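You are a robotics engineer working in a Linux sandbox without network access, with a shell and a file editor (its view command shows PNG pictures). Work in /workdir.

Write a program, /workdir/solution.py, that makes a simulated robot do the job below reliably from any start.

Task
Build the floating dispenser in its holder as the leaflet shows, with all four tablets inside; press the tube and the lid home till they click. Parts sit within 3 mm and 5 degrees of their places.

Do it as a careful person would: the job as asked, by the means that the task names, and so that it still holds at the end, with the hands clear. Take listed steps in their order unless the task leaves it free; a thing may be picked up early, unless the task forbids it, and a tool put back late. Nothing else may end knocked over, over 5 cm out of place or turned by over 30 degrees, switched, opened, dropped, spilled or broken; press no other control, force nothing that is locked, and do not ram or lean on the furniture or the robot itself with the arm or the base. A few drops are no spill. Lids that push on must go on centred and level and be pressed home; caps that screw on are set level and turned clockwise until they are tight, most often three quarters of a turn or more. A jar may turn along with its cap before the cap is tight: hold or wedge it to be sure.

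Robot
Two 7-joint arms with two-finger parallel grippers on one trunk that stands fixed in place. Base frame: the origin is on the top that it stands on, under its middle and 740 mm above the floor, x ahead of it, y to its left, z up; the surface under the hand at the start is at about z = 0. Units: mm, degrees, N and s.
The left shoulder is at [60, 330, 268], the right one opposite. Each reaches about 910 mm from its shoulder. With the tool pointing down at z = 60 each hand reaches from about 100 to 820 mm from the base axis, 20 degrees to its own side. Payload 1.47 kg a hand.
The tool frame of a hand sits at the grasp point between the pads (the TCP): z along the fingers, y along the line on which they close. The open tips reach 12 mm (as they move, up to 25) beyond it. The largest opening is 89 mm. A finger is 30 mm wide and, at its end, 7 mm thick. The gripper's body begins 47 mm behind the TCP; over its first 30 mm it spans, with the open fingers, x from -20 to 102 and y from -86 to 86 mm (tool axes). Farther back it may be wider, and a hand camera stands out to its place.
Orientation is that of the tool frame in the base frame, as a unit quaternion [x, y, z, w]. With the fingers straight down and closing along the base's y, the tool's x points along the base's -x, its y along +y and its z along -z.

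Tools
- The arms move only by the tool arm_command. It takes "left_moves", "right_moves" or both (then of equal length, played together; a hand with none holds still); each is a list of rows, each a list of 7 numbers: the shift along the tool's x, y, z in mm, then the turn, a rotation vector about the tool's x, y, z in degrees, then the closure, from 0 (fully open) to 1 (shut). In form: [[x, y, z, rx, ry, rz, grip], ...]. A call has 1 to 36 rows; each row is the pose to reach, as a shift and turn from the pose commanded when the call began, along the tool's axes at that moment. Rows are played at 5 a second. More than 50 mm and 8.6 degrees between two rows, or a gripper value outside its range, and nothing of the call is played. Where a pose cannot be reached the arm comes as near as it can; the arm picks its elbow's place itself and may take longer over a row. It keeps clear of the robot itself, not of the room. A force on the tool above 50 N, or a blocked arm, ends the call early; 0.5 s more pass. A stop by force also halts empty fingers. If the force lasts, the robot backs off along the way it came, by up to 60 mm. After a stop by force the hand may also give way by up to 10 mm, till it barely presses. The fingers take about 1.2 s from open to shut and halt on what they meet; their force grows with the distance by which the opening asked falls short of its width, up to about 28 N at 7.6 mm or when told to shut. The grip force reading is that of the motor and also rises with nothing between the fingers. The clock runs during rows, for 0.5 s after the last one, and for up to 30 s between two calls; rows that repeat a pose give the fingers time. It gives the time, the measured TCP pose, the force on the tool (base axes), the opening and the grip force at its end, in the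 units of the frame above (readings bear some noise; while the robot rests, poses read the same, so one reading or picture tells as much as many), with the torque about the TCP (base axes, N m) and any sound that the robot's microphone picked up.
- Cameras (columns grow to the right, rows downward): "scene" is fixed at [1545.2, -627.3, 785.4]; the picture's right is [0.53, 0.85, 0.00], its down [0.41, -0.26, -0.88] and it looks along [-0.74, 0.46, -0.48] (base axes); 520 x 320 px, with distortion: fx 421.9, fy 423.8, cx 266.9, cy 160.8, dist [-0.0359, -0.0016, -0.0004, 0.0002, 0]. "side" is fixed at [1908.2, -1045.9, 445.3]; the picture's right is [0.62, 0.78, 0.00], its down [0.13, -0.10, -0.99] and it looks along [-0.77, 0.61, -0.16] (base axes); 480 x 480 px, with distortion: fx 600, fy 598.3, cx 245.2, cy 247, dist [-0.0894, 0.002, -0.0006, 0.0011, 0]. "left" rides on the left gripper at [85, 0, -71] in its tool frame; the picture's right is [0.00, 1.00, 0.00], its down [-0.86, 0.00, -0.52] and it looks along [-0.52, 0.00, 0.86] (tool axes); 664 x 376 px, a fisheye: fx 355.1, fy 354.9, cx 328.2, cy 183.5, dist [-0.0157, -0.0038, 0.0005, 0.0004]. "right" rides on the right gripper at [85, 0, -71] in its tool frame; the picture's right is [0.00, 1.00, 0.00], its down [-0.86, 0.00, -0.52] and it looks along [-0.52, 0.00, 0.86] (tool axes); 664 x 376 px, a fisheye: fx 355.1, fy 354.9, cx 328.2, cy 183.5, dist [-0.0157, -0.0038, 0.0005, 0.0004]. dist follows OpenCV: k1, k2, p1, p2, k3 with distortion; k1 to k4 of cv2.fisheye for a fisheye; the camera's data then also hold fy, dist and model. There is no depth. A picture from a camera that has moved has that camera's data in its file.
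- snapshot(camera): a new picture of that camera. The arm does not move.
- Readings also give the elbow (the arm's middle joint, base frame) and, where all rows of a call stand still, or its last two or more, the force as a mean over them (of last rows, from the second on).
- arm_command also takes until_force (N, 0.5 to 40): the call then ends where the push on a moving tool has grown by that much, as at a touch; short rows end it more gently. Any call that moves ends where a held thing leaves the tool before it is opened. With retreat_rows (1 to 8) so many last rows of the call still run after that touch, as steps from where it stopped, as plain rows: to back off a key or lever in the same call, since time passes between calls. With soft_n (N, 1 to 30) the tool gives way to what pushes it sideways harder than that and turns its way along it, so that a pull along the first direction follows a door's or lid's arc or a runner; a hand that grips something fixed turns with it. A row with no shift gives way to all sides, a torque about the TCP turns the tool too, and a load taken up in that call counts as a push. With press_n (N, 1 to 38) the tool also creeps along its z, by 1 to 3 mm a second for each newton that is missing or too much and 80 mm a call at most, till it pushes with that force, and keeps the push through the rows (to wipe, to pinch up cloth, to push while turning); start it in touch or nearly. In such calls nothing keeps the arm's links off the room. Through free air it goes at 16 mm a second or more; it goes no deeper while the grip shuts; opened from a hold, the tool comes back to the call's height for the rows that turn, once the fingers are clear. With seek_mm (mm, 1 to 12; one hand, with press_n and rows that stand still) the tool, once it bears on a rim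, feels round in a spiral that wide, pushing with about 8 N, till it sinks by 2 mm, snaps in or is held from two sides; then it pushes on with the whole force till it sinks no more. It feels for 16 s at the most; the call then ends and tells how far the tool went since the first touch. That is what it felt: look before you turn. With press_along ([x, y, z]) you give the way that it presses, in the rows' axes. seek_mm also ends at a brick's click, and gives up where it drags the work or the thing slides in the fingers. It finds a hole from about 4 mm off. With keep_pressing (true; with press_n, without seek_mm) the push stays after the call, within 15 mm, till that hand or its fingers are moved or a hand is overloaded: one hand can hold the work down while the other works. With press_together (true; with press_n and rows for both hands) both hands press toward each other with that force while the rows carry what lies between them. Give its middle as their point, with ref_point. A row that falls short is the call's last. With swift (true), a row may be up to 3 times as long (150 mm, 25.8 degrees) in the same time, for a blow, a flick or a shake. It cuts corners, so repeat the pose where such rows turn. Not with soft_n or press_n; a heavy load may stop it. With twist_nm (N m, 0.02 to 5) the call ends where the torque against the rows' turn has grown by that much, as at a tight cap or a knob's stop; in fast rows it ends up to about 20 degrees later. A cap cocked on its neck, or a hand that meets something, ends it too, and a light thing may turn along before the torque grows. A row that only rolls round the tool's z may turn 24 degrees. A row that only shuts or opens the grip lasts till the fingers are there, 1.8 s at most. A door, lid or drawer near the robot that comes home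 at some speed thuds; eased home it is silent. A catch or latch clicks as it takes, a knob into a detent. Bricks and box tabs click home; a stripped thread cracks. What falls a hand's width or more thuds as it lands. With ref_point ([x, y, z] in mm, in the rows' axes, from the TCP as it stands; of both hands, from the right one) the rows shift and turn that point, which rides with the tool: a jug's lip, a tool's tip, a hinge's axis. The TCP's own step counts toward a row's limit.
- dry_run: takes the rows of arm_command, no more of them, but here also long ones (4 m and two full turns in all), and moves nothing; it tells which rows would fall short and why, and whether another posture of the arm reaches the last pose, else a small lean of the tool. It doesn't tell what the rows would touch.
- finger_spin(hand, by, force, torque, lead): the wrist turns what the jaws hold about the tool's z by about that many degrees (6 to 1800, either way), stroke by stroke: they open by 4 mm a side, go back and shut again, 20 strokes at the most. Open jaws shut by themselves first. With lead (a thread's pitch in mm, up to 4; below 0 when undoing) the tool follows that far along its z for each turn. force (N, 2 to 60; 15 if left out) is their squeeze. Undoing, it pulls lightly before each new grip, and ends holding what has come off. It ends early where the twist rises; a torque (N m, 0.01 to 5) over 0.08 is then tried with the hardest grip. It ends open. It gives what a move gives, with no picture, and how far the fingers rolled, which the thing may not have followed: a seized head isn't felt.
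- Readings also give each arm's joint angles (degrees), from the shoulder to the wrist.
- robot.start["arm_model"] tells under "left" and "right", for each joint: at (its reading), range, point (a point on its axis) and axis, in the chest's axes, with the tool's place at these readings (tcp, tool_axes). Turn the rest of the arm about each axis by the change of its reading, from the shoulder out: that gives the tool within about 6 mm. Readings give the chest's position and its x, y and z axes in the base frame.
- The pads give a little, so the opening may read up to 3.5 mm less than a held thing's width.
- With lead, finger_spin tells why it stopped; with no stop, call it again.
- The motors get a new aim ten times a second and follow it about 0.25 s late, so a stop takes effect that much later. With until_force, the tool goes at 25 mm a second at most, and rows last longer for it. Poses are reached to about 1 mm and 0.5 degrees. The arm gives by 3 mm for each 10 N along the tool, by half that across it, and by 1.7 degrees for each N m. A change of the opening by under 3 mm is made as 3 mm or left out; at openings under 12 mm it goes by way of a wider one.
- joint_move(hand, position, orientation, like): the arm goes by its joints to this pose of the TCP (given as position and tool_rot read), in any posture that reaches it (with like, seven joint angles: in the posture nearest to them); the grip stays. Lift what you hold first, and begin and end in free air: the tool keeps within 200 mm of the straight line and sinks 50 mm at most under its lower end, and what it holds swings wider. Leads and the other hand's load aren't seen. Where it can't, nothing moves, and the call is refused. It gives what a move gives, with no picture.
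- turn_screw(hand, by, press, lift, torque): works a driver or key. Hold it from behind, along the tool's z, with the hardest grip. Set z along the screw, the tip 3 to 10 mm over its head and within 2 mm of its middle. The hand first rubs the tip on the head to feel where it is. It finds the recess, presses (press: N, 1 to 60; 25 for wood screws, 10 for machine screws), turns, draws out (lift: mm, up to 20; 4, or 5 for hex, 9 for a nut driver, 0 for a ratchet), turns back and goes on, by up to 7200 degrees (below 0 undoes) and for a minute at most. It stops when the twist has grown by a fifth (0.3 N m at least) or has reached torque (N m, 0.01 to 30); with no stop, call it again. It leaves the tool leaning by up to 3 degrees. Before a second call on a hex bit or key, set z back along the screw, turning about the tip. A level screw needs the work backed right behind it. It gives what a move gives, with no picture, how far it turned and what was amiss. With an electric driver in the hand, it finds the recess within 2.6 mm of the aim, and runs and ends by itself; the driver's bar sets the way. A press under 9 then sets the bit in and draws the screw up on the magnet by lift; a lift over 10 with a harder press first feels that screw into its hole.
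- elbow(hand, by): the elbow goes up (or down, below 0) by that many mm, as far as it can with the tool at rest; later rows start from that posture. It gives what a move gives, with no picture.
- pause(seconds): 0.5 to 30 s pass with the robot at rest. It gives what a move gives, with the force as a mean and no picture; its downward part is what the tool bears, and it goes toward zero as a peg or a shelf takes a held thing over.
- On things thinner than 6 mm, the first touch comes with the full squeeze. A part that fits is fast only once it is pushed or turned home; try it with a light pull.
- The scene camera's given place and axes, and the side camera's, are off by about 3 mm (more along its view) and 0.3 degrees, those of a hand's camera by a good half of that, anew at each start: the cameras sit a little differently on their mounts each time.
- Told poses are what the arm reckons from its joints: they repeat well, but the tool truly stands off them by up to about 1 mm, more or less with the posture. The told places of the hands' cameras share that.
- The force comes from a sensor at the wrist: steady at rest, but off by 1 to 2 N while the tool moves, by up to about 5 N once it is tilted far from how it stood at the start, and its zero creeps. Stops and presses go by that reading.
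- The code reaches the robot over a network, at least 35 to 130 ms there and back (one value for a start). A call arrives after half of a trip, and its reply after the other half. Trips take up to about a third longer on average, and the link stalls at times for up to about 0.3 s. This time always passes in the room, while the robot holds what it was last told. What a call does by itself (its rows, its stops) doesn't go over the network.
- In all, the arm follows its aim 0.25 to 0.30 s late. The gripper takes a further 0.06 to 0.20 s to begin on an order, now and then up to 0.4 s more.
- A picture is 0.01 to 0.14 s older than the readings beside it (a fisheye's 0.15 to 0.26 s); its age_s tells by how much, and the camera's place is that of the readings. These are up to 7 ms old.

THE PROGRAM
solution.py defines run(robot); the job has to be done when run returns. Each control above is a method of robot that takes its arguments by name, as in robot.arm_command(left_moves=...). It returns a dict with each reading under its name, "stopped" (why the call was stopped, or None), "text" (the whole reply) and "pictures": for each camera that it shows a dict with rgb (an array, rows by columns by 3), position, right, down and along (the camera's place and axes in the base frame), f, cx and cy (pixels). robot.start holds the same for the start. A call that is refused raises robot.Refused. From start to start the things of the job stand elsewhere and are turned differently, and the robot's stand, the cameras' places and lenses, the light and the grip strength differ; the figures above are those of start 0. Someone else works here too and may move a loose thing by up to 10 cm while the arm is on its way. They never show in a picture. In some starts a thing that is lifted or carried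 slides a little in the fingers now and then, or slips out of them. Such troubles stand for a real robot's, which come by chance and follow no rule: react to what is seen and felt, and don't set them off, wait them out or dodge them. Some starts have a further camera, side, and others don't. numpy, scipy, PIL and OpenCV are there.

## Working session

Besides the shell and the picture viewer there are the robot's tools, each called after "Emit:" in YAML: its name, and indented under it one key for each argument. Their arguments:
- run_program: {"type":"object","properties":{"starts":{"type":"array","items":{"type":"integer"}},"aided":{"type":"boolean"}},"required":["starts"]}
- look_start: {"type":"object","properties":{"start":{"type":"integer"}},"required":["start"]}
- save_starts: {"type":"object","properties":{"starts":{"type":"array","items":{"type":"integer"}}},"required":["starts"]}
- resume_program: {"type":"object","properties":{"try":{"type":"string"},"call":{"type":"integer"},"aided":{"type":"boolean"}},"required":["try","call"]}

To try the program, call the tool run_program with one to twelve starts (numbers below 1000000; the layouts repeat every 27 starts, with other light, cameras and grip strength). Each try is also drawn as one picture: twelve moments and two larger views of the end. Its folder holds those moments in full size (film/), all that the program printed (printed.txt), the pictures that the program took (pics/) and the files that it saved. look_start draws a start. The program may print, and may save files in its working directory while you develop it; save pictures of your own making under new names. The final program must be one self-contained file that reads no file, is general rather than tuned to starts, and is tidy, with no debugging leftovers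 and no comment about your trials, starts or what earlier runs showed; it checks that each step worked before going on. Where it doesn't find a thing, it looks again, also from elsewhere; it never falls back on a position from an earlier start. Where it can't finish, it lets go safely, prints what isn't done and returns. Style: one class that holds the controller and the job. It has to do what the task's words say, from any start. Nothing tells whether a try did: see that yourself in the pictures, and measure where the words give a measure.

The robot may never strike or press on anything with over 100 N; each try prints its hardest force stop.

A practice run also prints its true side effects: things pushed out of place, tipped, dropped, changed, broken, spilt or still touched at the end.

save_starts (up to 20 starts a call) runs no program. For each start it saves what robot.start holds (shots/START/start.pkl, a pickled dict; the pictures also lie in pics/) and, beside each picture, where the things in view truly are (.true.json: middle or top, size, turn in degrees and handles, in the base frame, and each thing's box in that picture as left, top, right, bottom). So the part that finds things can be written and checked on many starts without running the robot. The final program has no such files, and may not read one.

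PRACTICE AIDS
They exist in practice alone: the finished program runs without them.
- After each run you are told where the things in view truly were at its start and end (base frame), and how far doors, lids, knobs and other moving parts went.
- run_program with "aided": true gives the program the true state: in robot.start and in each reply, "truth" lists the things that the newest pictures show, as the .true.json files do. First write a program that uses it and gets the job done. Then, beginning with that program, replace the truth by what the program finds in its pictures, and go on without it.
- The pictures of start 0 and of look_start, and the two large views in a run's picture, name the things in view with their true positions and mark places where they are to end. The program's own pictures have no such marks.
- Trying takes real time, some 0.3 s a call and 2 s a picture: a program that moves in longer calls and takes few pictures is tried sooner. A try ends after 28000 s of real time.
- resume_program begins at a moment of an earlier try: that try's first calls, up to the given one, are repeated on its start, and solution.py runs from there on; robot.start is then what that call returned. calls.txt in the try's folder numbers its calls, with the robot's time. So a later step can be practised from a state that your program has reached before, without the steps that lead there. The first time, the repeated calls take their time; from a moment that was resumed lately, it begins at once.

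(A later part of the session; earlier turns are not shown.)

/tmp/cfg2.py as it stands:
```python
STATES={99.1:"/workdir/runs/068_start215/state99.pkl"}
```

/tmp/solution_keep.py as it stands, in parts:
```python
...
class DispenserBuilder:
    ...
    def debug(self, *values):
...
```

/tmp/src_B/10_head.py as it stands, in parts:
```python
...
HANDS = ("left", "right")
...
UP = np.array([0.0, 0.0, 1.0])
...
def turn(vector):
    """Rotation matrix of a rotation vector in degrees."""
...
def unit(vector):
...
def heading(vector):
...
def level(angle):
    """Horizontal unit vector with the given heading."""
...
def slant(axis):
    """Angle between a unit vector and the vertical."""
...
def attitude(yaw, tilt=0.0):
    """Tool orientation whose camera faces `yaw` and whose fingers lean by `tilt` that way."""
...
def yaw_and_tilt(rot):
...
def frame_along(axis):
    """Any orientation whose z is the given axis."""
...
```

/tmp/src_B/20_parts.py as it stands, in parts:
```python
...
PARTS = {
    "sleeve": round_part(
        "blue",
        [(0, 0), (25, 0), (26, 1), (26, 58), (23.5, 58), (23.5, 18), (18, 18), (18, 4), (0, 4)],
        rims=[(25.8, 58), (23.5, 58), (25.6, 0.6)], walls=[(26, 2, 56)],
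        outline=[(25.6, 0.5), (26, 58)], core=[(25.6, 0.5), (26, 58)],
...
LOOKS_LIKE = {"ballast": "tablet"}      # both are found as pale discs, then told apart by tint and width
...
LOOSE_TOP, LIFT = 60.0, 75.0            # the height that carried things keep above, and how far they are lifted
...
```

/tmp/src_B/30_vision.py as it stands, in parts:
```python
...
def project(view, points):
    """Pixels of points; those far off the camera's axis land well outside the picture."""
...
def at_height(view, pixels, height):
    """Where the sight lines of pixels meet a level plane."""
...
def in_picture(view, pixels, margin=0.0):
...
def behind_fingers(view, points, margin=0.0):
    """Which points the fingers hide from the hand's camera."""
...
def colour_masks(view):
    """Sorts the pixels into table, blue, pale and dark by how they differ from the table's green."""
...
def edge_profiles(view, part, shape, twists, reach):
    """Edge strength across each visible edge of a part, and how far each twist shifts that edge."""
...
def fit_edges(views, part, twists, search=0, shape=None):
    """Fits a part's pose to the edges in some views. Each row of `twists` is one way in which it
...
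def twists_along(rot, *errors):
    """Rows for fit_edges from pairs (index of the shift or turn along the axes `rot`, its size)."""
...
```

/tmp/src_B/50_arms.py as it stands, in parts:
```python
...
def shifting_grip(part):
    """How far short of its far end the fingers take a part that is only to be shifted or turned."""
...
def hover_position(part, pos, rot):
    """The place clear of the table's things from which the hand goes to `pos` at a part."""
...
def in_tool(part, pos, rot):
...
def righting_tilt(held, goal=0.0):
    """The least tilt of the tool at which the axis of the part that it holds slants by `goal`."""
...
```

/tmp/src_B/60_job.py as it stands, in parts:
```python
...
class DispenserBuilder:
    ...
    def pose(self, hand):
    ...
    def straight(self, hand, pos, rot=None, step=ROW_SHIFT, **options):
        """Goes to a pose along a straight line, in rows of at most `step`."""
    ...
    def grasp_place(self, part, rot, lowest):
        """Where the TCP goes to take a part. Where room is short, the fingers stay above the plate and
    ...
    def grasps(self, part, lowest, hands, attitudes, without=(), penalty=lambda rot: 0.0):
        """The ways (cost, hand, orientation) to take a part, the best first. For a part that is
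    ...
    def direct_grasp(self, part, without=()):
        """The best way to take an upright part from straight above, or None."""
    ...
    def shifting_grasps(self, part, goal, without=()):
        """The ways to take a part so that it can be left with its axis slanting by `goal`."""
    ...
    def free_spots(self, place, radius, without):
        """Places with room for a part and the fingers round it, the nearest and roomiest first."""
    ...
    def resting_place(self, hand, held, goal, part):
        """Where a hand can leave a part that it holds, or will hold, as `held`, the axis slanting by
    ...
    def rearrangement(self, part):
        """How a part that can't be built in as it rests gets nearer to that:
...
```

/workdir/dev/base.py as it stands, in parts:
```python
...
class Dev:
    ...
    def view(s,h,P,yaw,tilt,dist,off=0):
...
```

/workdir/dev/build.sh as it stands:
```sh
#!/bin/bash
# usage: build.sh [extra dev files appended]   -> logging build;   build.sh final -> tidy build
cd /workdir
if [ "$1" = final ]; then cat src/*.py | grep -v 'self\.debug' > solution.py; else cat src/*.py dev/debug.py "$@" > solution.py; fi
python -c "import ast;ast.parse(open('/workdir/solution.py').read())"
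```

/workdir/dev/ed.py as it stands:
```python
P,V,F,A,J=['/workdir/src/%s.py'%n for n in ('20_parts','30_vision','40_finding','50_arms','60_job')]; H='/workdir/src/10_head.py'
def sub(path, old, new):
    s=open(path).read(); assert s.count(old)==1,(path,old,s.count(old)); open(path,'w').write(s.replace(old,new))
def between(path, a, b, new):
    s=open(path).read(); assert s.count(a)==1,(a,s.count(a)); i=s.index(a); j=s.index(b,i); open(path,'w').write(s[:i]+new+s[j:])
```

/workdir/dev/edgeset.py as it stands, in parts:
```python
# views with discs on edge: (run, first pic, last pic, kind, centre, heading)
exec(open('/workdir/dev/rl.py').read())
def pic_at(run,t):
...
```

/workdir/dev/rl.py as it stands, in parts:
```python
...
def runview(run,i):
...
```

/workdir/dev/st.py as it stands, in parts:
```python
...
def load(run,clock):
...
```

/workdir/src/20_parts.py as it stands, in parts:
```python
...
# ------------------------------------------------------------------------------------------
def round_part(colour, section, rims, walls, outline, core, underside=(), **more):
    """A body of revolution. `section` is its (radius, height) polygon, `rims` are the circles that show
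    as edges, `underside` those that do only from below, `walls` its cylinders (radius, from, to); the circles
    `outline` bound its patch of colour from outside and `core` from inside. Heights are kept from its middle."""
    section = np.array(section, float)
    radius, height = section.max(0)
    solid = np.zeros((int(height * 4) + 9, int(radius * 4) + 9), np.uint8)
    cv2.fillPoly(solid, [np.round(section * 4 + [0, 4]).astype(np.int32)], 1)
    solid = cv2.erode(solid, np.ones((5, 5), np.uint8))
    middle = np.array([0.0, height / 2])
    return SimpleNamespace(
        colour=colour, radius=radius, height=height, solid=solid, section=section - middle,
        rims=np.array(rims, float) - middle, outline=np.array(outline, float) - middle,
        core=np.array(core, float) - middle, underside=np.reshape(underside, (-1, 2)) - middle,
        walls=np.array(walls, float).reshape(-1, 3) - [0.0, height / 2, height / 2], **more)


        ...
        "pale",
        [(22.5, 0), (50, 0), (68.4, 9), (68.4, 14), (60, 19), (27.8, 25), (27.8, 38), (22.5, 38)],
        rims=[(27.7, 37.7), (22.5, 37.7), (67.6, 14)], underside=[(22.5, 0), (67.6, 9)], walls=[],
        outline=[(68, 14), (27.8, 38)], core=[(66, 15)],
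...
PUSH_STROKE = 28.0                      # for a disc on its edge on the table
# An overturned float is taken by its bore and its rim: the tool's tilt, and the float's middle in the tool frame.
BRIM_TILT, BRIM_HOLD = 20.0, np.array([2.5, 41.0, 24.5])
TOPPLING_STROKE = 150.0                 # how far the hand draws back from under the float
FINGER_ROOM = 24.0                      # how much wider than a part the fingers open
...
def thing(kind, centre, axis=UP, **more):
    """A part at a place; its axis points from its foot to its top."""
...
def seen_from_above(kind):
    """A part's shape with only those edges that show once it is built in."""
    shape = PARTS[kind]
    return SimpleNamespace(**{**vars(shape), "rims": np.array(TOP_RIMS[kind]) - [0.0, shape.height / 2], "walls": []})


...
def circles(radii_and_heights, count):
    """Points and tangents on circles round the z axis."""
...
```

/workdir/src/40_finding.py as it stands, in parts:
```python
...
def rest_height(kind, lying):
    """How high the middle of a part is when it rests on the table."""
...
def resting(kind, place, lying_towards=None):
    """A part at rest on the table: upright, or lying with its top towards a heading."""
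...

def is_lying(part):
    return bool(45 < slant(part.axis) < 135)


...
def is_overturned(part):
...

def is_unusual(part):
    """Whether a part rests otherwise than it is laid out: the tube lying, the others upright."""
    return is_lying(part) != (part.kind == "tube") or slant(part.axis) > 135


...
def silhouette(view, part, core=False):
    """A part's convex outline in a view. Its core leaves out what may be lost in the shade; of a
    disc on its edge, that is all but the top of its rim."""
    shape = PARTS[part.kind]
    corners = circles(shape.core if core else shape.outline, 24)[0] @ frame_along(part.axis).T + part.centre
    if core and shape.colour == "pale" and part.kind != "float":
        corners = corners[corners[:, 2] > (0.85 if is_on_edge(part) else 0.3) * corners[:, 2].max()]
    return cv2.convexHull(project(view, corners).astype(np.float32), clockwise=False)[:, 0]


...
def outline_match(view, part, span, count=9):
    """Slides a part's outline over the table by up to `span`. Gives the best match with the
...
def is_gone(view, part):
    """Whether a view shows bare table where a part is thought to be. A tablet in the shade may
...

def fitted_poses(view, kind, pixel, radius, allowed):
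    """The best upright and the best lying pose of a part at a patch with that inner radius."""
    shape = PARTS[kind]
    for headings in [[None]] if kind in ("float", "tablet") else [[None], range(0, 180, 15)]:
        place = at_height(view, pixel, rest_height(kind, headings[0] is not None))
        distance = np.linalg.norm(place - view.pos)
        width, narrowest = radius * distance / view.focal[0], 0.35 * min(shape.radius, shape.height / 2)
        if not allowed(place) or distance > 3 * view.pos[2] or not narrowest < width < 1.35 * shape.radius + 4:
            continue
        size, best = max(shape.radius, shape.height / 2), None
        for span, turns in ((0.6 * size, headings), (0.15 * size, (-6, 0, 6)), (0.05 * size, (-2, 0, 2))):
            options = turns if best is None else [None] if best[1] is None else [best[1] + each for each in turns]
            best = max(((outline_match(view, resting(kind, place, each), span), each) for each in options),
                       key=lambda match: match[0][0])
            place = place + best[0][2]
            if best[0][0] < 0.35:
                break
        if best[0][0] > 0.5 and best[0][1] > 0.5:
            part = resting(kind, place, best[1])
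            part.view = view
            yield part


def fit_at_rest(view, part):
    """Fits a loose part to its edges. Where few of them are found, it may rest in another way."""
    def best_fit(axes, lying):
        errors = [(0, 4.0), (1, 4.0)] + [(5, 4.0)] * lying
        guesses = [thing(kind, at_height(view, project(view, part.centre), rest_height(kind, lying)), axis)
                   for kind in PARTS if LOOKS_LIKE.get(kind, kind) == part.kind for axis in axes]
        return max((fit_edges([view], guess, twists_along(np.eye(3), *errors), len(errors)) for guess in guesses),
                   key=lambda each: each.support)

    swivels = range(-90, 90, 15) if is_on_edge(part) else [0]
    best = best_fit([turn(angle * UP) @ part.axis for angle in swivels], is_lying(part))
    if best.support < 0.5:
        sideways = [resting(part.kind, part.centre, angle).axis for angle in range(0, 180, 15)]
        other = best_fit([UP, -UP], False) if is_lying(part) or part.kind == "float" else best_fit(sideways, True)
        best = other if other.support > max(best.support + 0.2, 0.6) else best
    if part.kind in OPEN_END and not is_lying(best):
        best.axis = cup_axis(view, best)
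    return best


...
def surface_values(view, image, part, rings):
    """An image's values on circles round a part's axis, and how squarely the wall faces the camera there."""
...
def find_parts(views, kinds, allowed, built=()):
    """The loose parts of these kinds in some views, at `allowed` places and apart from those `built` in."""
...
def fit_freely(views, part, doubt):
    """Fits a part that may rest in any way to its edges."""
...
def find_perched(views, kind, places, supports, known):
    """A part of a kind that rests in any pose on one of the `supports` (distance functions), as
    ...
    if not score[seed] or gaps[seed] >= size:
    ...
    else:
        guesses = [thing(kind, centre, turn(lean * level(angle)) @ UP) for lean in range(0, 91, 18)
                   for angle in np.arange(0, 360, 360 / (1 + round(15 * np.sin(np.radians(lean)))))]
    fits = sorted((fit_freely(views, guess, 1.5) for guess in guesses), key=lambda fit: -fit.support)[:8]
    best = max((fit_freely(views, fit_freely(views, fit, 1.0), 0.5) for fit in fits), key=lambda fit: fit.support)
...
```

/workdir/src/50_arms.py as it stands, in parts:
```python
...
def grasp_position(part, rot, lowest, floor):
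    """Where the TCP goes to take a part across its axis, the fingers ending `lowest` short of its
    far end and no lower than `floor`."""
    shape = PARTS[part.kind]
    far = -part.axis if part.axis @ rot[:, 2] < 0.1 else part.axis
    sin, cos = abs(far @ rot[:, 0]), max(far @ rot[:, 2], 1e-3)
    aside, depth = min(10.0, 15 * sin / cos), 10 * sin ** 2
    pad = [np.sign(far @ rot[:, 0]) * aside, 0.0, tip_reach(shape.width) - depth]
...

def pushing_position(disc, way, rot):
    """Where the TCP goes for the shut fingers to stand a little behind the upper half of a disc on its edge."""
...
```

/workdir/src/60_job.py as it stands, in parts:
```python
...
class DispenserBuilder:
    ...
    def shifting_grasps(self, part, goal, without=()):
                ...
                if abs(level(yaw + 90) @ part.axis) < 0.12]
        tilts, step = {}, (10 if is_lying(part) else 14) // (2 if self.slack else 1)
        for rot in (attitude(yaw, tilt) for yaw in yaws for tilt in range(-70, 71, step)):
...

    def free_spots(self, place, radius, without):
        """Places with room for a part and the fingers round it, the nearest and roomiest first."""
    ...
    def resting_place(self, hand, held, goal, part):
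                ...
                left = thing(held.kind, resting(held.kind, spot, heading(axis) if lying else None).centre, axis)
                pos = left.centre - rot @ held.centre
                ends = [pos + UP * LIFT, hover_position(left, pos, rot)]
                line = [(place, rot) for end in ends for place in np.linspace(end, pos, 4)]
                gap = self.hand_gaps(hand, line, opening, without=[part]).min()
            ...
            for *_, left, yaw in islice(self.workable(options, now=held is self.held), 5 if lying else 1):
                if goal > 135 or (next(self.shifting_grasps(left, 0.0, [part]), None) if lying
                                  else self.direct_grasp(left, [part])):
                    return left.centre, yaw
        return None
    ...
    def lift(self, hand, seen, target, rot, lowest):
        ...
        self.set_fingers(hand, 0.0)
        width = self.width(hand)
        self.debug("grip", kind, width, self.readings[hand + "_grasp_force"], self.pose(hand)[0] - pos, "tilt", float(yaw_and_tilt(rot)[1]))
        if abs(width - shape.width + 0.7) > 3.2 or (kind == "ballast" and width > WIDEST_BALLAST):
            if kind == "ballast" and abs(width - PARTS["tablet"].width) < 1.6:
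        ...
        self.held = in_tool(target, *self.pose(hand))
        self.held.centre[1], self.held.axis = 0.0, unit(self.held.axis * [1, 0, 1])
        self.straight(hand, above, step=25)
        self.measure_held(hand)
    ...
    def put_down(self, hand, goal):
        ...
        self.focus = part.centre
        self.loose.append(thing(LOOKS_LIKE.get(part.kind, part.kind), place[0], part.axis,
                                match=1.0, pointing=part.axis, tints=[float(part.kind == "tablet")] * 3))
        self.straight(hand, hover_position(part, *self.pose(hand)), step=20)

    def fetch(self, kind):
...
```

View /workdir/dev/a.png

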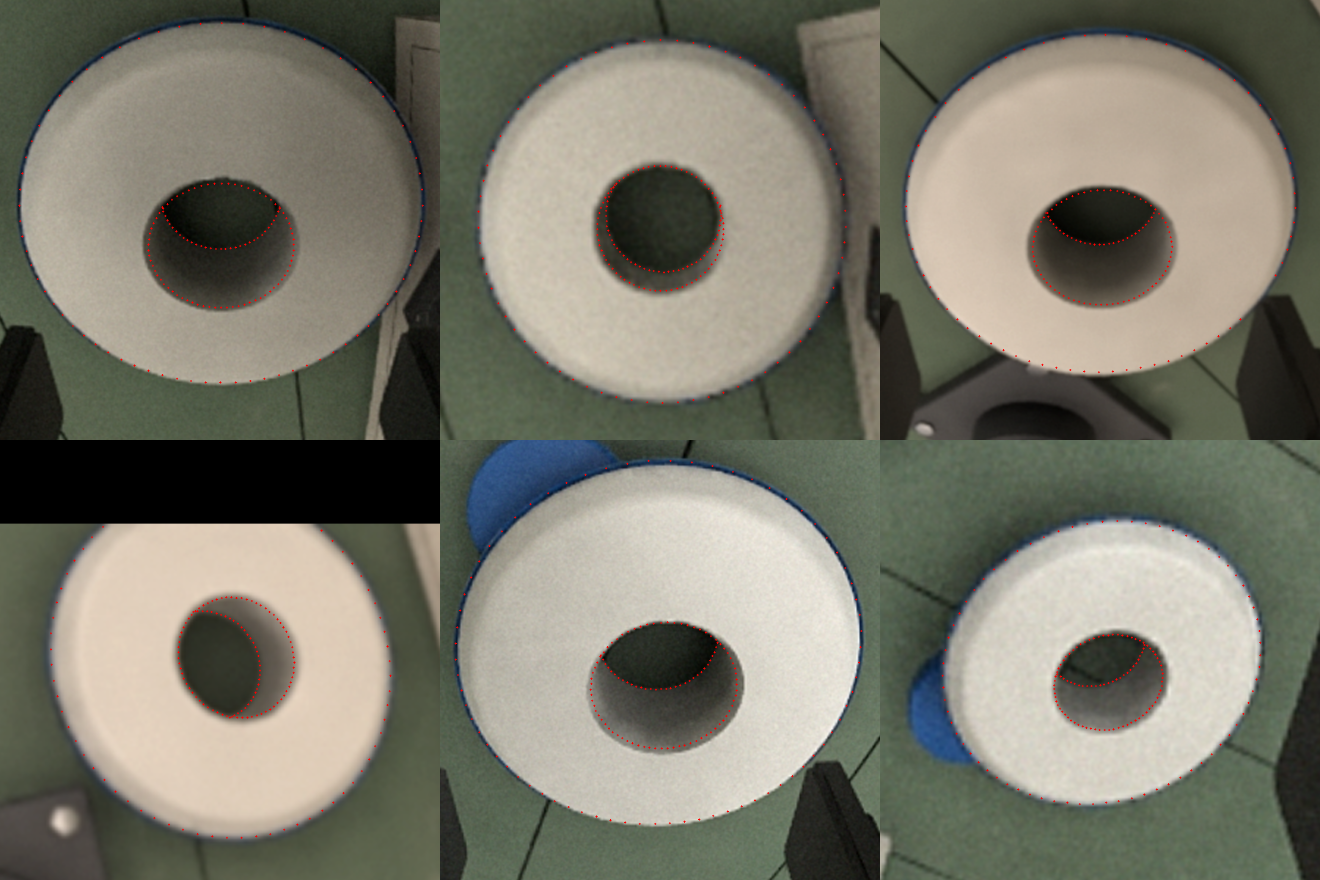

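```bash
cd /workdir && cat > /tmp/e5.py <<'EOF'
exec(open('/workdir/dev/rl.py').read())
S=[(runview(run,i),thing('float',[*c,19],-UP)) for run,c,idx in (('065_start4',(486.6,182),(138,144)),('066_start15',(446.4,39),(109,117,125)),('066_start18',(360,86.7),(124,193,157))) for i in idx]
tw=twists_along(np.eye(3),(0,2.),(1,2.))
S=[(v,fit_edges([v],p,tw,2)) for v,p in S]
# radial light profile on the plane of the underside, and the best radius for rims at several heights
for h in (0,):
    R=np.arange(20,64,1.0); prof=np.array([[np.median(surface_values(v,colour_masks(v)['light'],p,[(r,h-19)])[0]) for r in R] for v,p in S]); print(dict(zip(R.astype(int).tolist(),(prof-prof[:,15:16]).mean(0).round(2).tolist())))
def score(r,h):
    sh=SimpleNamespace(**{**vars(PARTS['float']),'rims':np.array([[r,h-19.]]),'underside':np.zeros((0,2))})
    out=[]
    for v,p in S:
        st,_=edge_profiles(v,p,sh,tw,0.5); out.append(st[:,1].sum()/72)
    return np.mean(out)
for h in (0,): print(h,{r:round(float(score(r,h)),1) for r in (22.5,23,23.5,24,24.5,25,55,56,57,58,59,60,61,62)})
for h in (6,7,8,9,10,11,12): print(h,{r:round(float(score(r,h)),1) for r in (66,66.5,67,67.5,68,68.5,69)})
EOF
python /tmp/e5.py
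```

```text
{20: -0.8199999928474426, 21: -0.7400000095367432, 22: -0.6600000262260437, 23: -0.550000011920929, 24: -0.28999999165534973, 25: -0.05999999865889549, 26: -0.009999999776482582, 27: -0.0, 28: -0.0, 29: -0.0, 30: -0.0, 31: -0.0, 32: -0.0, 33: -0.0, 34: -0.0, 35: 0.0, 36: 0.0, 37: 0.0, 38: 0.0, 39: 0.0, 40: 0.0, 41: 0.009999999776482582, 42: 0.0, 43: 0.009999999776482582, 44: 0.009999999776482582, 45: 0.009999999776482582, 46: 0.009999999776482582, 47: 0.009999999776482582, 48: 0.009999999776482582, 49: 0.009999999776482582, 50: 0.009999999776482582, 51: 0.019999999552965164, 52: 0.019999999552965164, 53: 0.019999999552965164, 54: 0.019999999552965164, 55: 0.029999999329447746, 56: 0.029999999329447746, 57: 0.029999999329447746, 58: -0.0, 59: -0.07999999821186066, 60: -0.18000000715255737, 61: -0.25999999046325684, 62: -0.3100000023841858, 63: -0.41999998688697815}
0 {22.5: 11.6, 23: 18.0, 23.5: 25.7, 24: 30.7, 24.5: 29.3, 25: 20.8, 55: 0.8, 56: 1.0, 57: 2.1, 58: 7.3, 59: 16.8, 60: 18.7, 61: 12.6, 62: 8.4}
6 {66: 27.6, 66.5: 23.2, 67: 19.0, 67.5: 15.9, 68: 12.2, 68.5: 7.8, 69: 5.7}
7 {66: 33.6, 66.5: 34.9, 67: 27.5, 67.5: 22.2, 68: 16.8, 68.5: 10.6, 69: 7.5}
8 {66: 24.0, 66.5: 36.2, 67: 37.8, 67.5: 30.8, 68: 22.8, 68.5: 16.7, 69: 11.9}
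9 {66: 0.0, 66.5: 17.0, 67: 35.7, 67.5: 38.2, 68: 29.0, 68.5: 21.4, 69: 18.5}
10 {66: 0.0, 66.5: 0.0, 67: 0.0, 67.5: 0.0, 68: 0.0, 68.5: 24.6, 69: 21.0}
11 {66: 0.0, 66.5: 0.0, 67: 0.0, 67.5: 0.0, 68: 0.0, 68.5: 7.2, 69: 11.5}
12 {66: 0.0, 66.5: 0.0, 67: 0.0, 67.5: 0.0, 68: 0.0, 68.5: 6.2, 69: 6.4}
```

```bash
cd /workdir && cat > /tmp/p1.py <<'EOF'
exec(open('/workdir/dev/ed.py').read())
sub(P,'''[(22.5, 0), (50, 0), (68.4, 9), (68.4, 14), (60, 19), (27.8, 25), (27.8, 38), (22.5, 38)],''','''[(22.5, 1.6), (24.1, 0), (59, 0), (68.4, 9), (68.4, 14), (60, 19), (27.8, 25), (27.8, 38), (22.5, 38)],''')
sub(P,"underside=[(22.5, 0), (67.6, 9)]","underside=[(24.1, 0), (59.3, 0), (67.6, 9)]")
sub(F,'''    corners = circles(shape.core if core else shape.outline, 24)[0] @ frame_along(part.axis).T + part.centre
''','''    rings = shape.underside + [1.0 - 3.0 * core, 0.0] if is_overturned(part) else shape.core if core else shape.outline
    corners = circles(rings, 24)[0] @ frame_along(part.axis).T + part.centre
''')
between(F,'''def fitted_poses(''','''def fit_at_rest(''','''def fitted_poses(view, kind, pixel, radius, allowed):
    """The best pose of a part at a patch with that inner radius, for each way in which it may rest."""
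    shape, ways = PARTS[kind], [[UP]]
    if kind != "tablet":
        ways.append([-UP] if kind == "float" else [resting(kind, pixel, angle).axis for angle in range(0, 180, 15)])
    for axes in ways:
        place = at_height(view, pixel, rest_height(kind, len(axes) > 1))
        distance = np.linalg.norm(place - view.pos)
        width, narrowest = radius * distance / view.focal[0], 0.35 * min(shape.radius, shape.height / 2)
        if not allowed(place) or distance > 3 * view.pos[2] or not narrowest < width < 1.35 * shape.radius + 4:
            continue
        size, options = max(shape.radius, shape.height / 2), axes
        for span, swivel in ((0.6 * size, 6), (0.15 * size, 2), (0.05 * size, 0)):
            (score, seen, shift), axis = max(
                ((outline_match(view, thing(kind, place, each), span), each) for each in options),
                key=lambda match: match[0][0])
            place = place + shift
            options = [turn(angle * UP) @ axis for angle in (-swivel, 0, swivel)] if len(axes) > 1 else axes
            if score < 0.35:
                break
        if score > 0.5 and seen > 0.5:
            yield thing(kind, place, axis, view=view)


''')
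EOF
python /tmp/p1.py; cat > /tmp/e4.py <<'EOF'
exec(open('/workdir/dev/rl.py').read())
for run,c,idx in (('065_start4',(487,182),(138,144,236)),('066_start15',(447,39),(109,117,125,133,139,146)),('066_start18',(359,87),(124,157,193,198,203))):
    for i in idx:
        v=runview(run,i); p=resting('float',np.array(c)+[5,-4])
        f=fit_at_rest(v,p); g=fit_at_rest(v,f); fr=fit_freely([v],f,0.5)
        print(run,i,'->',f.centre,slant(f.axis),round(f.support,2),round(float(outline_match(v,f,1.0,3)[0]),2),'again',g.centre,round(g.support,2),'free',fr.centre,round(slant(fr.axis),1),round(fr.support,2),is_gone(v,f))
for run,c,idx in (('065_start4',(487,182),range(130,165)),('066_start15',(447,39),range(96,125)),('066_start18',(359,87),range(115,150))):
    out=[]
    for i in idx:
        v=runview(run,i); P=np.array([*c,25.])
        if not in_picture(v,project(v,P),40) or behind_fingers(v,P[None],10)[0]: continue
        F=[p for p in find_parts([v],['float','lid'],lambda p:np.linalg.norm(p[:2]-c)<100) if p.kind=='float']
        out.append(f"{i}:{np.linalg.norm(P-v.pos):.0f}/{v.pos[2]:.0f} "+(' '.join(f'{np.linalg.norm(p.centre[:2]-c):.0f}mm,{p.match:.2f},{p.axis[2]:.0f}' for p in F) or '-'))
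    print(run,' | '.join(out))
EOF
python /tmp/e4.py
```

```text
065_start4 138 -> [486.66 181.14  19.  ] 180.0 0.74 0.87 again [486.65 181.14  19.  ] 0.75 free [486.63 181.01  18.72] 179.9 0.81 False
065_start4 144 -> [486.26 182.25  19.  ] 180.0 0.72 0.79 again [486.25 182.26  19.  ] 0.72 free [486.12 182.24  18.74] 179.7 0.73 False
065_start4 236 -> [486.34 181.97  19.  ] 180.0 0.75 0.79 again [486.34 181.98  19.  ] 0.75 free [486.4  182.01  19.17] 179.8 0.76 False
066_start15 109 -> [446.36  38.98  19.  ] 180.0 0.77 0.89 again [446.35  38.98  19.  ] 0.78 free [446.5   39.15  19.34] 179.7 0.76 False
066_start15 117 -> [445.25  35.72  19.  ] 0.0 0.19 0.29 again [445.54  35.54  19.  ] 0.19 free [445.51  37.42  16.2 ] 0.8 0.21 False
066_start15 125 -> [445.84  39.5   19.  ] 180.0 0.68 0.91 again [445.84  39.5   19.  ] 0.67 free [445.58  39.38  18.44] 179.9 0.77 False
066_start15 133 -> [445.92  41.25  19.  ] 0.0 0.22 0.35 again [445.91  41.25  19.  ] 0.21 free [445.69  39.75  14.56] 2.1 0.28 False
066_start15 139 -> [446.48  38.99  19.  ] 180.0 0.62 0.93 again [446.5   39.01  19.  ] 0.61 free [446.22  38.85  18.3 ] 179.4 0.74 False
066_start15 146 -> [444.9  39.7  19. ] 0.0 0.18 0.0 again [444.97  40.35  19.  ] 0.16 free [447.86  40.62  15.08] 1.4 0.24 False
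066_start18 124 -> [357.44  86.55  19.  ] 0.0 0.28 0.0 again [357.33  86.8   19.  ] 0.25 free [358.9   86.87  14.91] 2.1 0.3 False
066_start18 157 -> [358.1   86.82  19.  ] 0.0 0.19 0.36 again [357.88  86.92  19.  ] 0.24 free [360.59  86.85  14.87] 1.2 0.3 False
066_start18 193 -> [359.51  84.31  19.  ] 0.0 0.21 0.0 again [358.84  89.57  19.  ] 0.2 free [359.17  87.41  14.58] 1.9 0.31 False
066_start18 198 -> [359.51  86.    19.  ] 180.0 0.64 0.89 again [359.49  86.01  19.  ] 0.64 free [359.58  86.49  19.82] 178.7 0.79 False
066_start18 203 -> [357.65  85.79  19.  ] 0.0 0.2 0.0 again [357.49  85.96  19.  ] 0.23 free [358.43  86.28  15.27] 2.7 0.27 False
065_start4 132:486/312 - | 138:172/175 2mm,0.74,-1 | 139:385/406 2mm,0.77,-1 | 140:416/407 1mm,0.72,-1 | 142:479/406 2mm,0.72,-1 | 144:171/174 1mm,0.66,-1 | 145:385/406 1mm,0.77,-1 | 146:418/406 1mm,0.73,-1 | 148:439/405 1mm,0.76,-1 | 149:480/405 3mm,0.69,-1 | 160:826/351 1mm,0.64,-1 | 164:359/286 -
066_start15 96:353/311 0mm,0.75,-1 | 97:399/311 1mm,0.61,-1 | 99:411/312 - | 100:403/406 2mm,0.78,-1 | 101:392/406 2mm,0.79,-1 | 103:431/407 3mm,0.76,-1 | 105:487/404 1mm,0.72,-1 | 106:446/406 4mm,0.70,-1 | 109:179/176 1mm,0.78,-1 | 110:387/406 1mm,0.77,-1 | 111:436/405 3mm,0.71,-1 | 114:495/404 3mm,0.72,-1 | 116:302/289 1mm,0.81,-1 | 117:177/175 1mm,0.83,-1 | 118:387/406 1mm,0.80,-1 | 119:423/406 0mm,0.75,-1 | 120:428/405 3mm,0.78,-1
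066_start18 116:415/310 1mm,0.72,-1 | 120:440/341 1mm,0.72,-1 | 121:441/406 0mm,0.75,-1 | 124:171/174 1mm,0.80,-1 | 125:382/405 1mm,0.79,-1 | 126:405/406 1mm,0.78,-1 | 127:420/405 1mm,0.75,-1 | 128:454/407 1mm,0.74,-1 | 141:342/282 2mm,0.75,-1 | 144:435/312 0mm,0.74,-1 | 145:419/311 1mm,0.71,-1 | 146:440/340 1mm,0.73,-1 | 148:413/403 1mm,0.77,-1
```

```bash
cd /workdir && cat > /tmp/p1.py <<'EOF'
exec(open('/workdir/dev/ed.py').read())
sub(P,"np.array([2.5, 41.0, 24.5])","np.array([4.5, 41.0, 23.0])")
sub(F,'''def is_lying(part):''','''def lying_axes(kind):
    return [resting(kind, (0.0, 0.0), angle).axis for angle in range(0, 180, 15)]


def is_lying(part):''')
sub(F,'''def is_unusual(part):''','''def is_toppling(part):
    return part.kind == "float" and is_lying(part)


def is_unusual(part):''')
sub(F,'''    shape, ways = PARTS[kind], [[UP]]
    if kind != "tablet":
        ways.append([-UP] if kind == "float" else [resting(kind, pixel, angle).axis for angle in range(0, 180, 15)])
    for axes in ways:
''','''    shape = PARTS[kind]
    for axes in {"tablet": [[UP]], "float": [[UP], [-UP]]}.get(kind, [[UP], lying_axes(kind)]):
''')
sub(F,'''        sideways = [resting(part.kind, part.centre, angle).axis for angle in range(0, 180, 15)]
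        other = best_fit([UP, -UP], False) if is_lying(part) or part.kind == "float" else best_fit(sideways, True)
''','''        lying = not is_lying(part) and part.kind != "float"
        other = best_fit(lying_axes(part.kind) if lying else [UP, -UP], lying)
''')
sub(F,'''        guesses = [thing(kind, centre, turn(lean * level(angle)) @ UP) for lean in range(0, 91, 18)
''','''        guesses = [thing(kind, centre, turn(lean * level(angle)) @ UP)
                   for lean in range(0, 181 if kind == "float" else 91, 18)
''')
sub(A,'''    far end and no lower than `floor`."""
    shape = PARTS[part.kind]
''','''    far end and no lower than `floor`."""
    if is_overturned(part):
        return part.centre - rot @ BRIM_HOLD
    shape = PARTS[part.kind]
''')
sub(A,'''def pushing_position(''','''def parting_position(part, pos, rot):
    """Where the hand goes after it has put a part down; from a float on its rim, it draws straight back."""
    return pos - TOPPLING_STROKE * rot[:, 2] if is_toppling(part) else hover_position(part, pos, rot)


def pushing_position(''')
between(J,'''        tilts, step = {}, (10 if is_lying(part) else 14)''','''    def free_spots(''','''        step = (10 if is_lying(part) else 14) // (2 if self.slack else 1)
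        attitudes = [attitude(yaw, tilt) for yaw in yaws for tilt in range(-70, 71, step)]

        def last_tilt(rot, aim=goal):
            return righting_tilt(in_tool(part, part.centre, rot), aim)

        if is_overturned(part):
            attitudes = [attitude(yaw, BRIM_TILT - last_tilt(attitude(yaw), 180.0)) for yaw in yaws]
        return self.grasps(part, shifting_grip(part), HANDS, [rot for rot in attitudes if abs(last_tilt(rot)) < 88],
                           without, lambda rot: (yaw_and_tilt(rot)[1] ** 2 + last_tilt(rot) ** 2) / 35 ** 2)

''')
sub(J,'''                pos = left.centre - rot @ held.centre
                ends = [pos + UP * LIFT, hover_position(left, pos, rot)]
''','''                left.centre += is_toppling(left) * 0.85 * shape.radius * level(heading(axis))
                pos = left.centre - rot @ held.centre
                ends = [pos + UP * LIFT, parting_position(left, pos, rot)]
''')
sub(J,'''                if goal > 135 or (next(self.shifting_grasps(left, 0.0, [part]), None) if lying
                                  else self.direct_grasp(left, [part])):
''','''                if goal > 135 or is_toppling(left) or (next(self.shifting_grasps(left, 0.0, [part]), None) if lying
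                                                       else self.direct_grasp(left, [part])):
''')
sub(J,'''        self.held.centre[1], self.held.axis = 0.0, unit(self.held.axis * [1, 0, 1])
''','''        self.held.centre[1], self.held.axis = (target.centre - pos) @ rot[:, 1], unit(self.held.axis * [1, 0, 1])
''')
sub(J,'''        self.loose.append(thing(LOOKS_LIKE.get(part.kind, part.kind), place[0], part.axis,
                                match=1.0, pointing=part.axis, tints=[float(part.kind == "tablet")] * 3))
        self.straight(hand, hover_position(part, *self.pose(hand)), step=20)
''','''        if not is_toppling(part):
            self.loose.append(thing(LOOKS_LIKE.get(part.kind, part.kind), place[0], part.axis,
                                    match=1.0, pointing=part.axis, tints=[float(part.kind == "tablet")] * 3))
        self.straight(hand, parting_position(part, *self.pose(hand)), step=6 if is_toppling(part) else 20)
''')
EOF
python /tmp/p1.py; ls dev; cat > /tmp/e6.py <<'EOF'
exec(open('/workdir/dev/st.py').read())
for run,clock,c in (('065_start4',924,(486.5,182)),('066_start15',724,(446.4,39)),('066_start18',912,(360,86.7))):
    m=load(run,clock); m.loose=[p for p in m.loose if p.kind!='float']; f=thing('float',[*c,19],-UP,match=1,tints=[],pointing=np.zeros(3)); m.loose.append(f); m.slack=0; m.setbacks=0
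    t=time.time(); plan=m.rearrangement(f)
    print(run,plan and (plan[0],np.round(yaw_and_tilt(plan[1])),plan[2]),round(time.time()-t,1))
    if plan:
        h,rot,goal=plan; held=in_tool(f,m.grasp_place(f,rot,0),rot); print(held.centre,held.axis,righting_tilt(held,goal),m.resting_place(h,held,goal,f))
EOF
python /tmp/e6.py
```

```text
a.png
b.png
ba.py
base.py
build.sh
cam.py
d1.py
d2.py
d3.py
debug.py
drop.py
ed.py
edge.py
edgeset.py
fallen.py
flip.py
inject.py
kick.py
kick2.py
kicks.py
kin.py
lib.py
lint.py
lst.py
meas.py
mock.py
mock2.py
mock3.py
mock4.py
mockall.sh
mount1_left.npy
mount1_right.npy
pc.py
pv.py
rel.py
rel2.py
resume.py
rl.py
rooms.pkl
sheet.py
slip.py
spare.py
st.py
sv.py
t1.py
t2.py
t3.py
t4.py
tip.py
truth.py
v1.py
v2.py
v3.py
v4.py
v5.py
v6.py
v7.py
x_a.py
x_dry.py
x_press.py
x_survey.py
065_start4 ('left', array([-100.,   20.]), 74.0) 0.3
[ 4.5 41.  23. ] [0.3 0.  0.9] -86.00000000000003 (array([454.1, 324.6,  68.4]), 120)
066_start15 ('right', array([-120.,   20.]), 74.0) 0.6
[ 4.5 41.  23. ] [0.3 0.  0.9] -86.00000000000003 (array([519.5, 287.4,  68.4]), 220)
066_start18 ('left', array([-220.,   20.]), 74.0) 0.3
[ 4.5 41.  23. ] [0.3 0.  0.9] -86.00000000000003 (array([205.5,  87.6,  68.4]), 40)
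```

```bash
cd /workdir && echo 'STATES={724.2:"/workdir/runs/066_start15/state724.pkl",923.8:"/workdir/runs/065_start4/state924.pkl",912.2:"/workdir/runs/066_start18/state912.pkl"}' > /tmp/cfg2.py; echo 'MOST_SETBACKS=4' >> /tmp/cfg2.py; bash dev/build.sh /tmp/cfg2.py dev/resume.py; grep " 724.2 s" runs/066_start15/calls.txt; grep " 923.8 s" runs/065_start4/calls.txt;  grep " 912.2 s" runs/066_start18/calls.txt
```

```text
455 724.2 s arm_command
564 923.8 s joint_move
544 912.2 s arm_command
```

Emit:
resume_program:
  try: "066_start15"
  call: 455

```text
start 15: the program ran to its end; ended at 882 s after 102 calls; force stops 0; side effects: none; picture: runs/070_start15/film.png
truly, at the start (base frame, mm): flow sleeve middle [263.0, 210.0, 29.0], turned -22.0 degrees; ballast weight middle [145.0, -123.0, 7.0], turned -68.0 degrees; biofilm tablet middle [383.0, -180.0, 8.0], turned -99.0 degrees; biofilm tablet middle [324.0, 94.0, 8.0], turned 16.0 degrees; biofilm tablet middle [378.0, -315.0, 8.0], turned -155.0 degrees; biofilm tablet middle [289.0, -286.0, 8.0], turned -59.0 degrees; float middle [511.0, 276.0, 19.0], turned -70.0 degrees; tablet tube middle [402.0, 22.0, 27.0], turned 96.0 degrees; dispenser lid middle [139.0, -211.0, 9.0], turned -162.0 degrees; leaflet middle [656.0, -89.0, 133.0], turned -87.0 degrees
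truly, at the end (base frame, mm): flow sleeve middle [330.0, -51.0, 41.0], turned -44.0 degrees; ballast weight middle [329.0, -52.0, 23.0], turned -29.0 degrees; biofilm tablet middle [332.0, -51.0, 68.0], turned -76.0 degrees; biofilm tablet middle [329.0, -51.0, 110.0], turned -49.0 degrees; biofilm tablet middle [328.0, -51.0, 42.0], turned -101.0 degrees; biofilm tablet middle [330.0, -50.0, 94.0], turned -21.0 degrees; float middle [329.0, -51.0, 123.0], turned -88.0 degrees; tablet tube middle [330.0, -51.0, 93.0], turned 102.0 degrees; dispenser lid middle [330.0, -51.0, 151.0], turned -162.0 degrees
Not done: the tablets do not all lie flat.
```

```bash
cd /workdir && cat runs/070_start15/log.txt | cut -c1-190
```

```text
 741.3  . locate float [446.18  38.8   19.  ] [ 0.48 -0.43  0.  ] 180.0 180.0 0.65 0.93 [] 0.0 1
 743.6  . locate float [446.32  39.27  19.  ] [ 0.01 -1.27  0.  ] 180.0 180.0 0.63 0.91 [] 0.0 2
 750.0  . grip float 52.5 26.0 [-0.24  0.48  0.15] tilt 20.0
 751.4  . held float [ 5.14 41.97 22.65] [ 0.81  0.97 -0.57] -159.61 0.65 52.5 3
 762.1  . held float [ 4.61 42.03 22.85] [-0.53  0.06  0.2 ] -160.09 0.58 52.5 4
 766.8  . put float True [ 0.36 -0.37  0.74] 74.0
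 778.3  . heard : thud
 783.7  . inspect left tube [328.96 -50.71  92.8 ] 0.64 tablet 7 7 True 29.3 [0.42] False
 788.4  . locate float [194.9  -13.14  19.  ] [0.57 1.21 0.  ] 0.0 0.0 0.76 0.92 [] 0.0 8
 794.5  . grip float 56.0 27.0 [-0.2  -0.46  0.01] tilt 0.0
 795.9  . held float [-0.89  0.08 30.82] [-0.63  0.08  1.11] -0.49 0.75 56.0 9
 799.2  . held float [-0.87  0.07 30.44] [ 0.01 -0.01 -0.38] -0.47 0.78 56.0 10
 808.0  . down float [-0.17 -0.4  -0.54] [-0.3  1.8  1. ] True
 813.2  . inspect left tube [328.61 -50.72  92.93] 0.49 float 8 11 True
 813.2 s  the float is in
 821.5  . locate lid [ 138.42 -210.44    8.5 ] [0.82 0.54 0.  ] 0.0 0.0 0.79 0.88 [] 0.0 12
 825.2  . locate lid [ 138.57 -210.82    8.5 ] [0.85 0.41 0.  ] 0.0 0.0 0.66 0.93 [] 1.0 13
 832.3  . grip lid 52.8 26.9 [-0.17  0.02 -0.12] tilt 28.0
 833.9  . held lid [ 7.97  0.11 18.62] [ 0.05  0.11 -0.95] 28.98 0.52 52.8 14
 836.5  . held lid [ 8.42  0.11 18.15] [ 0.44 -0.   -0.48] 29.04 0.53 52.8 15
 841.1  . put lid True [-0.23 -0.2   1.15] 0.0
 847.2  . locate lid [ 374.35 -249.49    8.5 ] [0.71 0.24 0.  ] 0.0 0.0 0.47 0.89 [0. 0.] 1.0 16
 854.7  . grip lid 52.8 27.0 [ 0.15  0.09 -0.88] tilt 0.0
 856.2  . held lid [-0.77  0.32 18.58] [-0.7   0.32  0.78] -0.63 0.68 52.8 17
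 859.7  . held lid [-1.03  0.67 19.68] [-0.25  0.35  1.1 ] -3.27 0.69 52.8 18
 866.9  . down lid [-0.11 -1.24 -0.1 ] [-0.6  1.1  2. ] True
 868.5  . heard : snap
 868.5  . press 12 [330.1 -51.8 168.7] [-1.9  3.2 11.4] True
 870.1  . eased [328.9 -51.1 168.9] [0.2 0.3 0.7] True
 875.1  . inspect left lid [329.15 -50.63 151.3 ] 1.0 lid 9 19 True
 875.1 s  the lid is in
```

View /workdir/runs/070_start15/film.png

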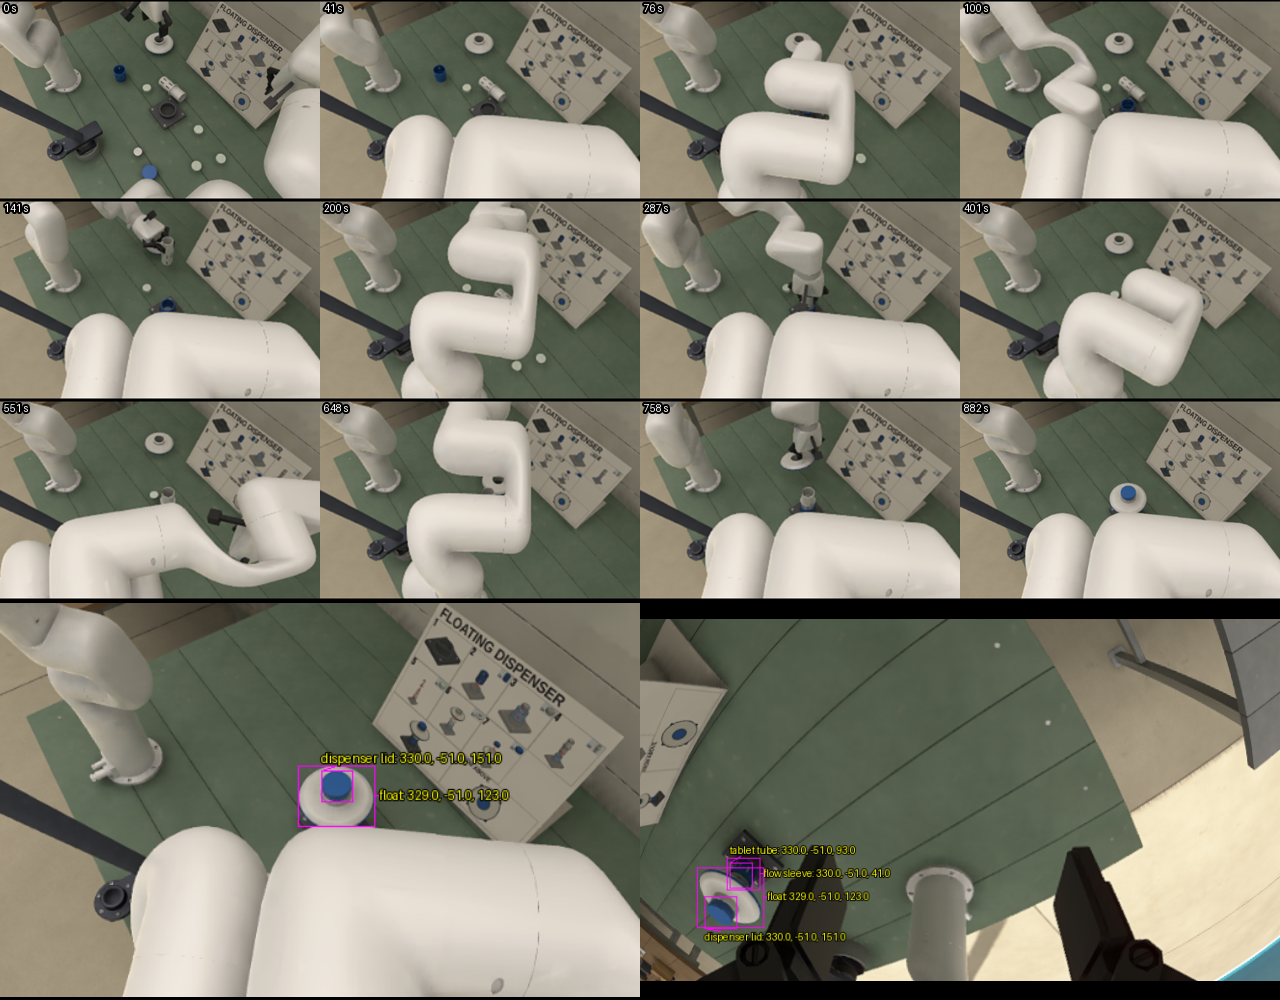

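```bash
cd /workdir && cat > /tmp/p1.py <<'EOF'
exec(open('/workdir/dev/ed.py').read())
sub(P,'''# An overturned float is taken by its bore and its rim: the tool's tilt, and the float's middle in the tool frame.
BRIM_TILT, BRIM_HOLD = 20.0, np.array([4.5, 41.0, 23.0])
''','''# An overturned float is taken by its bore and its rim: the tool's tilt, the opening, and its middle in the tool frame.
BRIM_TILT, BRIM_WIDTH, BRIM_HOLD = 20.0, 53.5, np.array([4.5, 41.8, 23.0])
''')
sub(J,'''        width = self.width(hand)
        self.debug("grip"''','''        width, expected = self.width(hand), BRIM_WIDTH if is_overturned(target) else shape.width
        self.debug("grip"''')
sub(J,"abs(width - shape.width + 0.7) > 3.2","abs(width - expected + 0.7) > 3.2")
EOF
python /tmp/p1.py; cat dev/drop.py | head -60; cat dev/rel2.py | head -50
```

```text
def run(robot):
    hand = "right"
    print(robot.start[hand + "_position"], robot.start[hand + "_gripper_width"], robot.start[hand + "_wrist_force"])
    if LOOK:
        robot.snapshot(camera=hand)
    if any(SHIFT):
        robot.arm_command(right_moves=[[*SHIFT, 0, 0, 0, 1]] * 2)
    r = robot.arm_command(right_moves=[[0, 0, 0, 0, 0, 0, 1 - WIDTH / 89]] * 3)
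    print(r["text"].partition("heard")[2])
    robot.arm_command(right_moves=[[0, 0, -20 * k, 0, 0, 0, 0] for k in (1, 2, 3, 3)])
    robot.snapshot(camera=hand)
import numpy as np, time
def run(robot):
    r = robot.arm_command(**{HAND + "_moves": [[0, 0, -4, 0, 0, ROLL, 1 - 44 / 89]]})
    print(robot.start["clock"], r["clock"], r[HAND + "_gripper_width"], r[HAND + "_position"])
    time.sleep(WAIT)
    for _ in range(7):
        r = robot.snapshot(camera=HAND)
        print([(x["centre"], x["tilt"], x["yaw"]) for x in r["truth"] if "biofilm" in x["name"] and x["centre"][2] > 45], end=" ")
```

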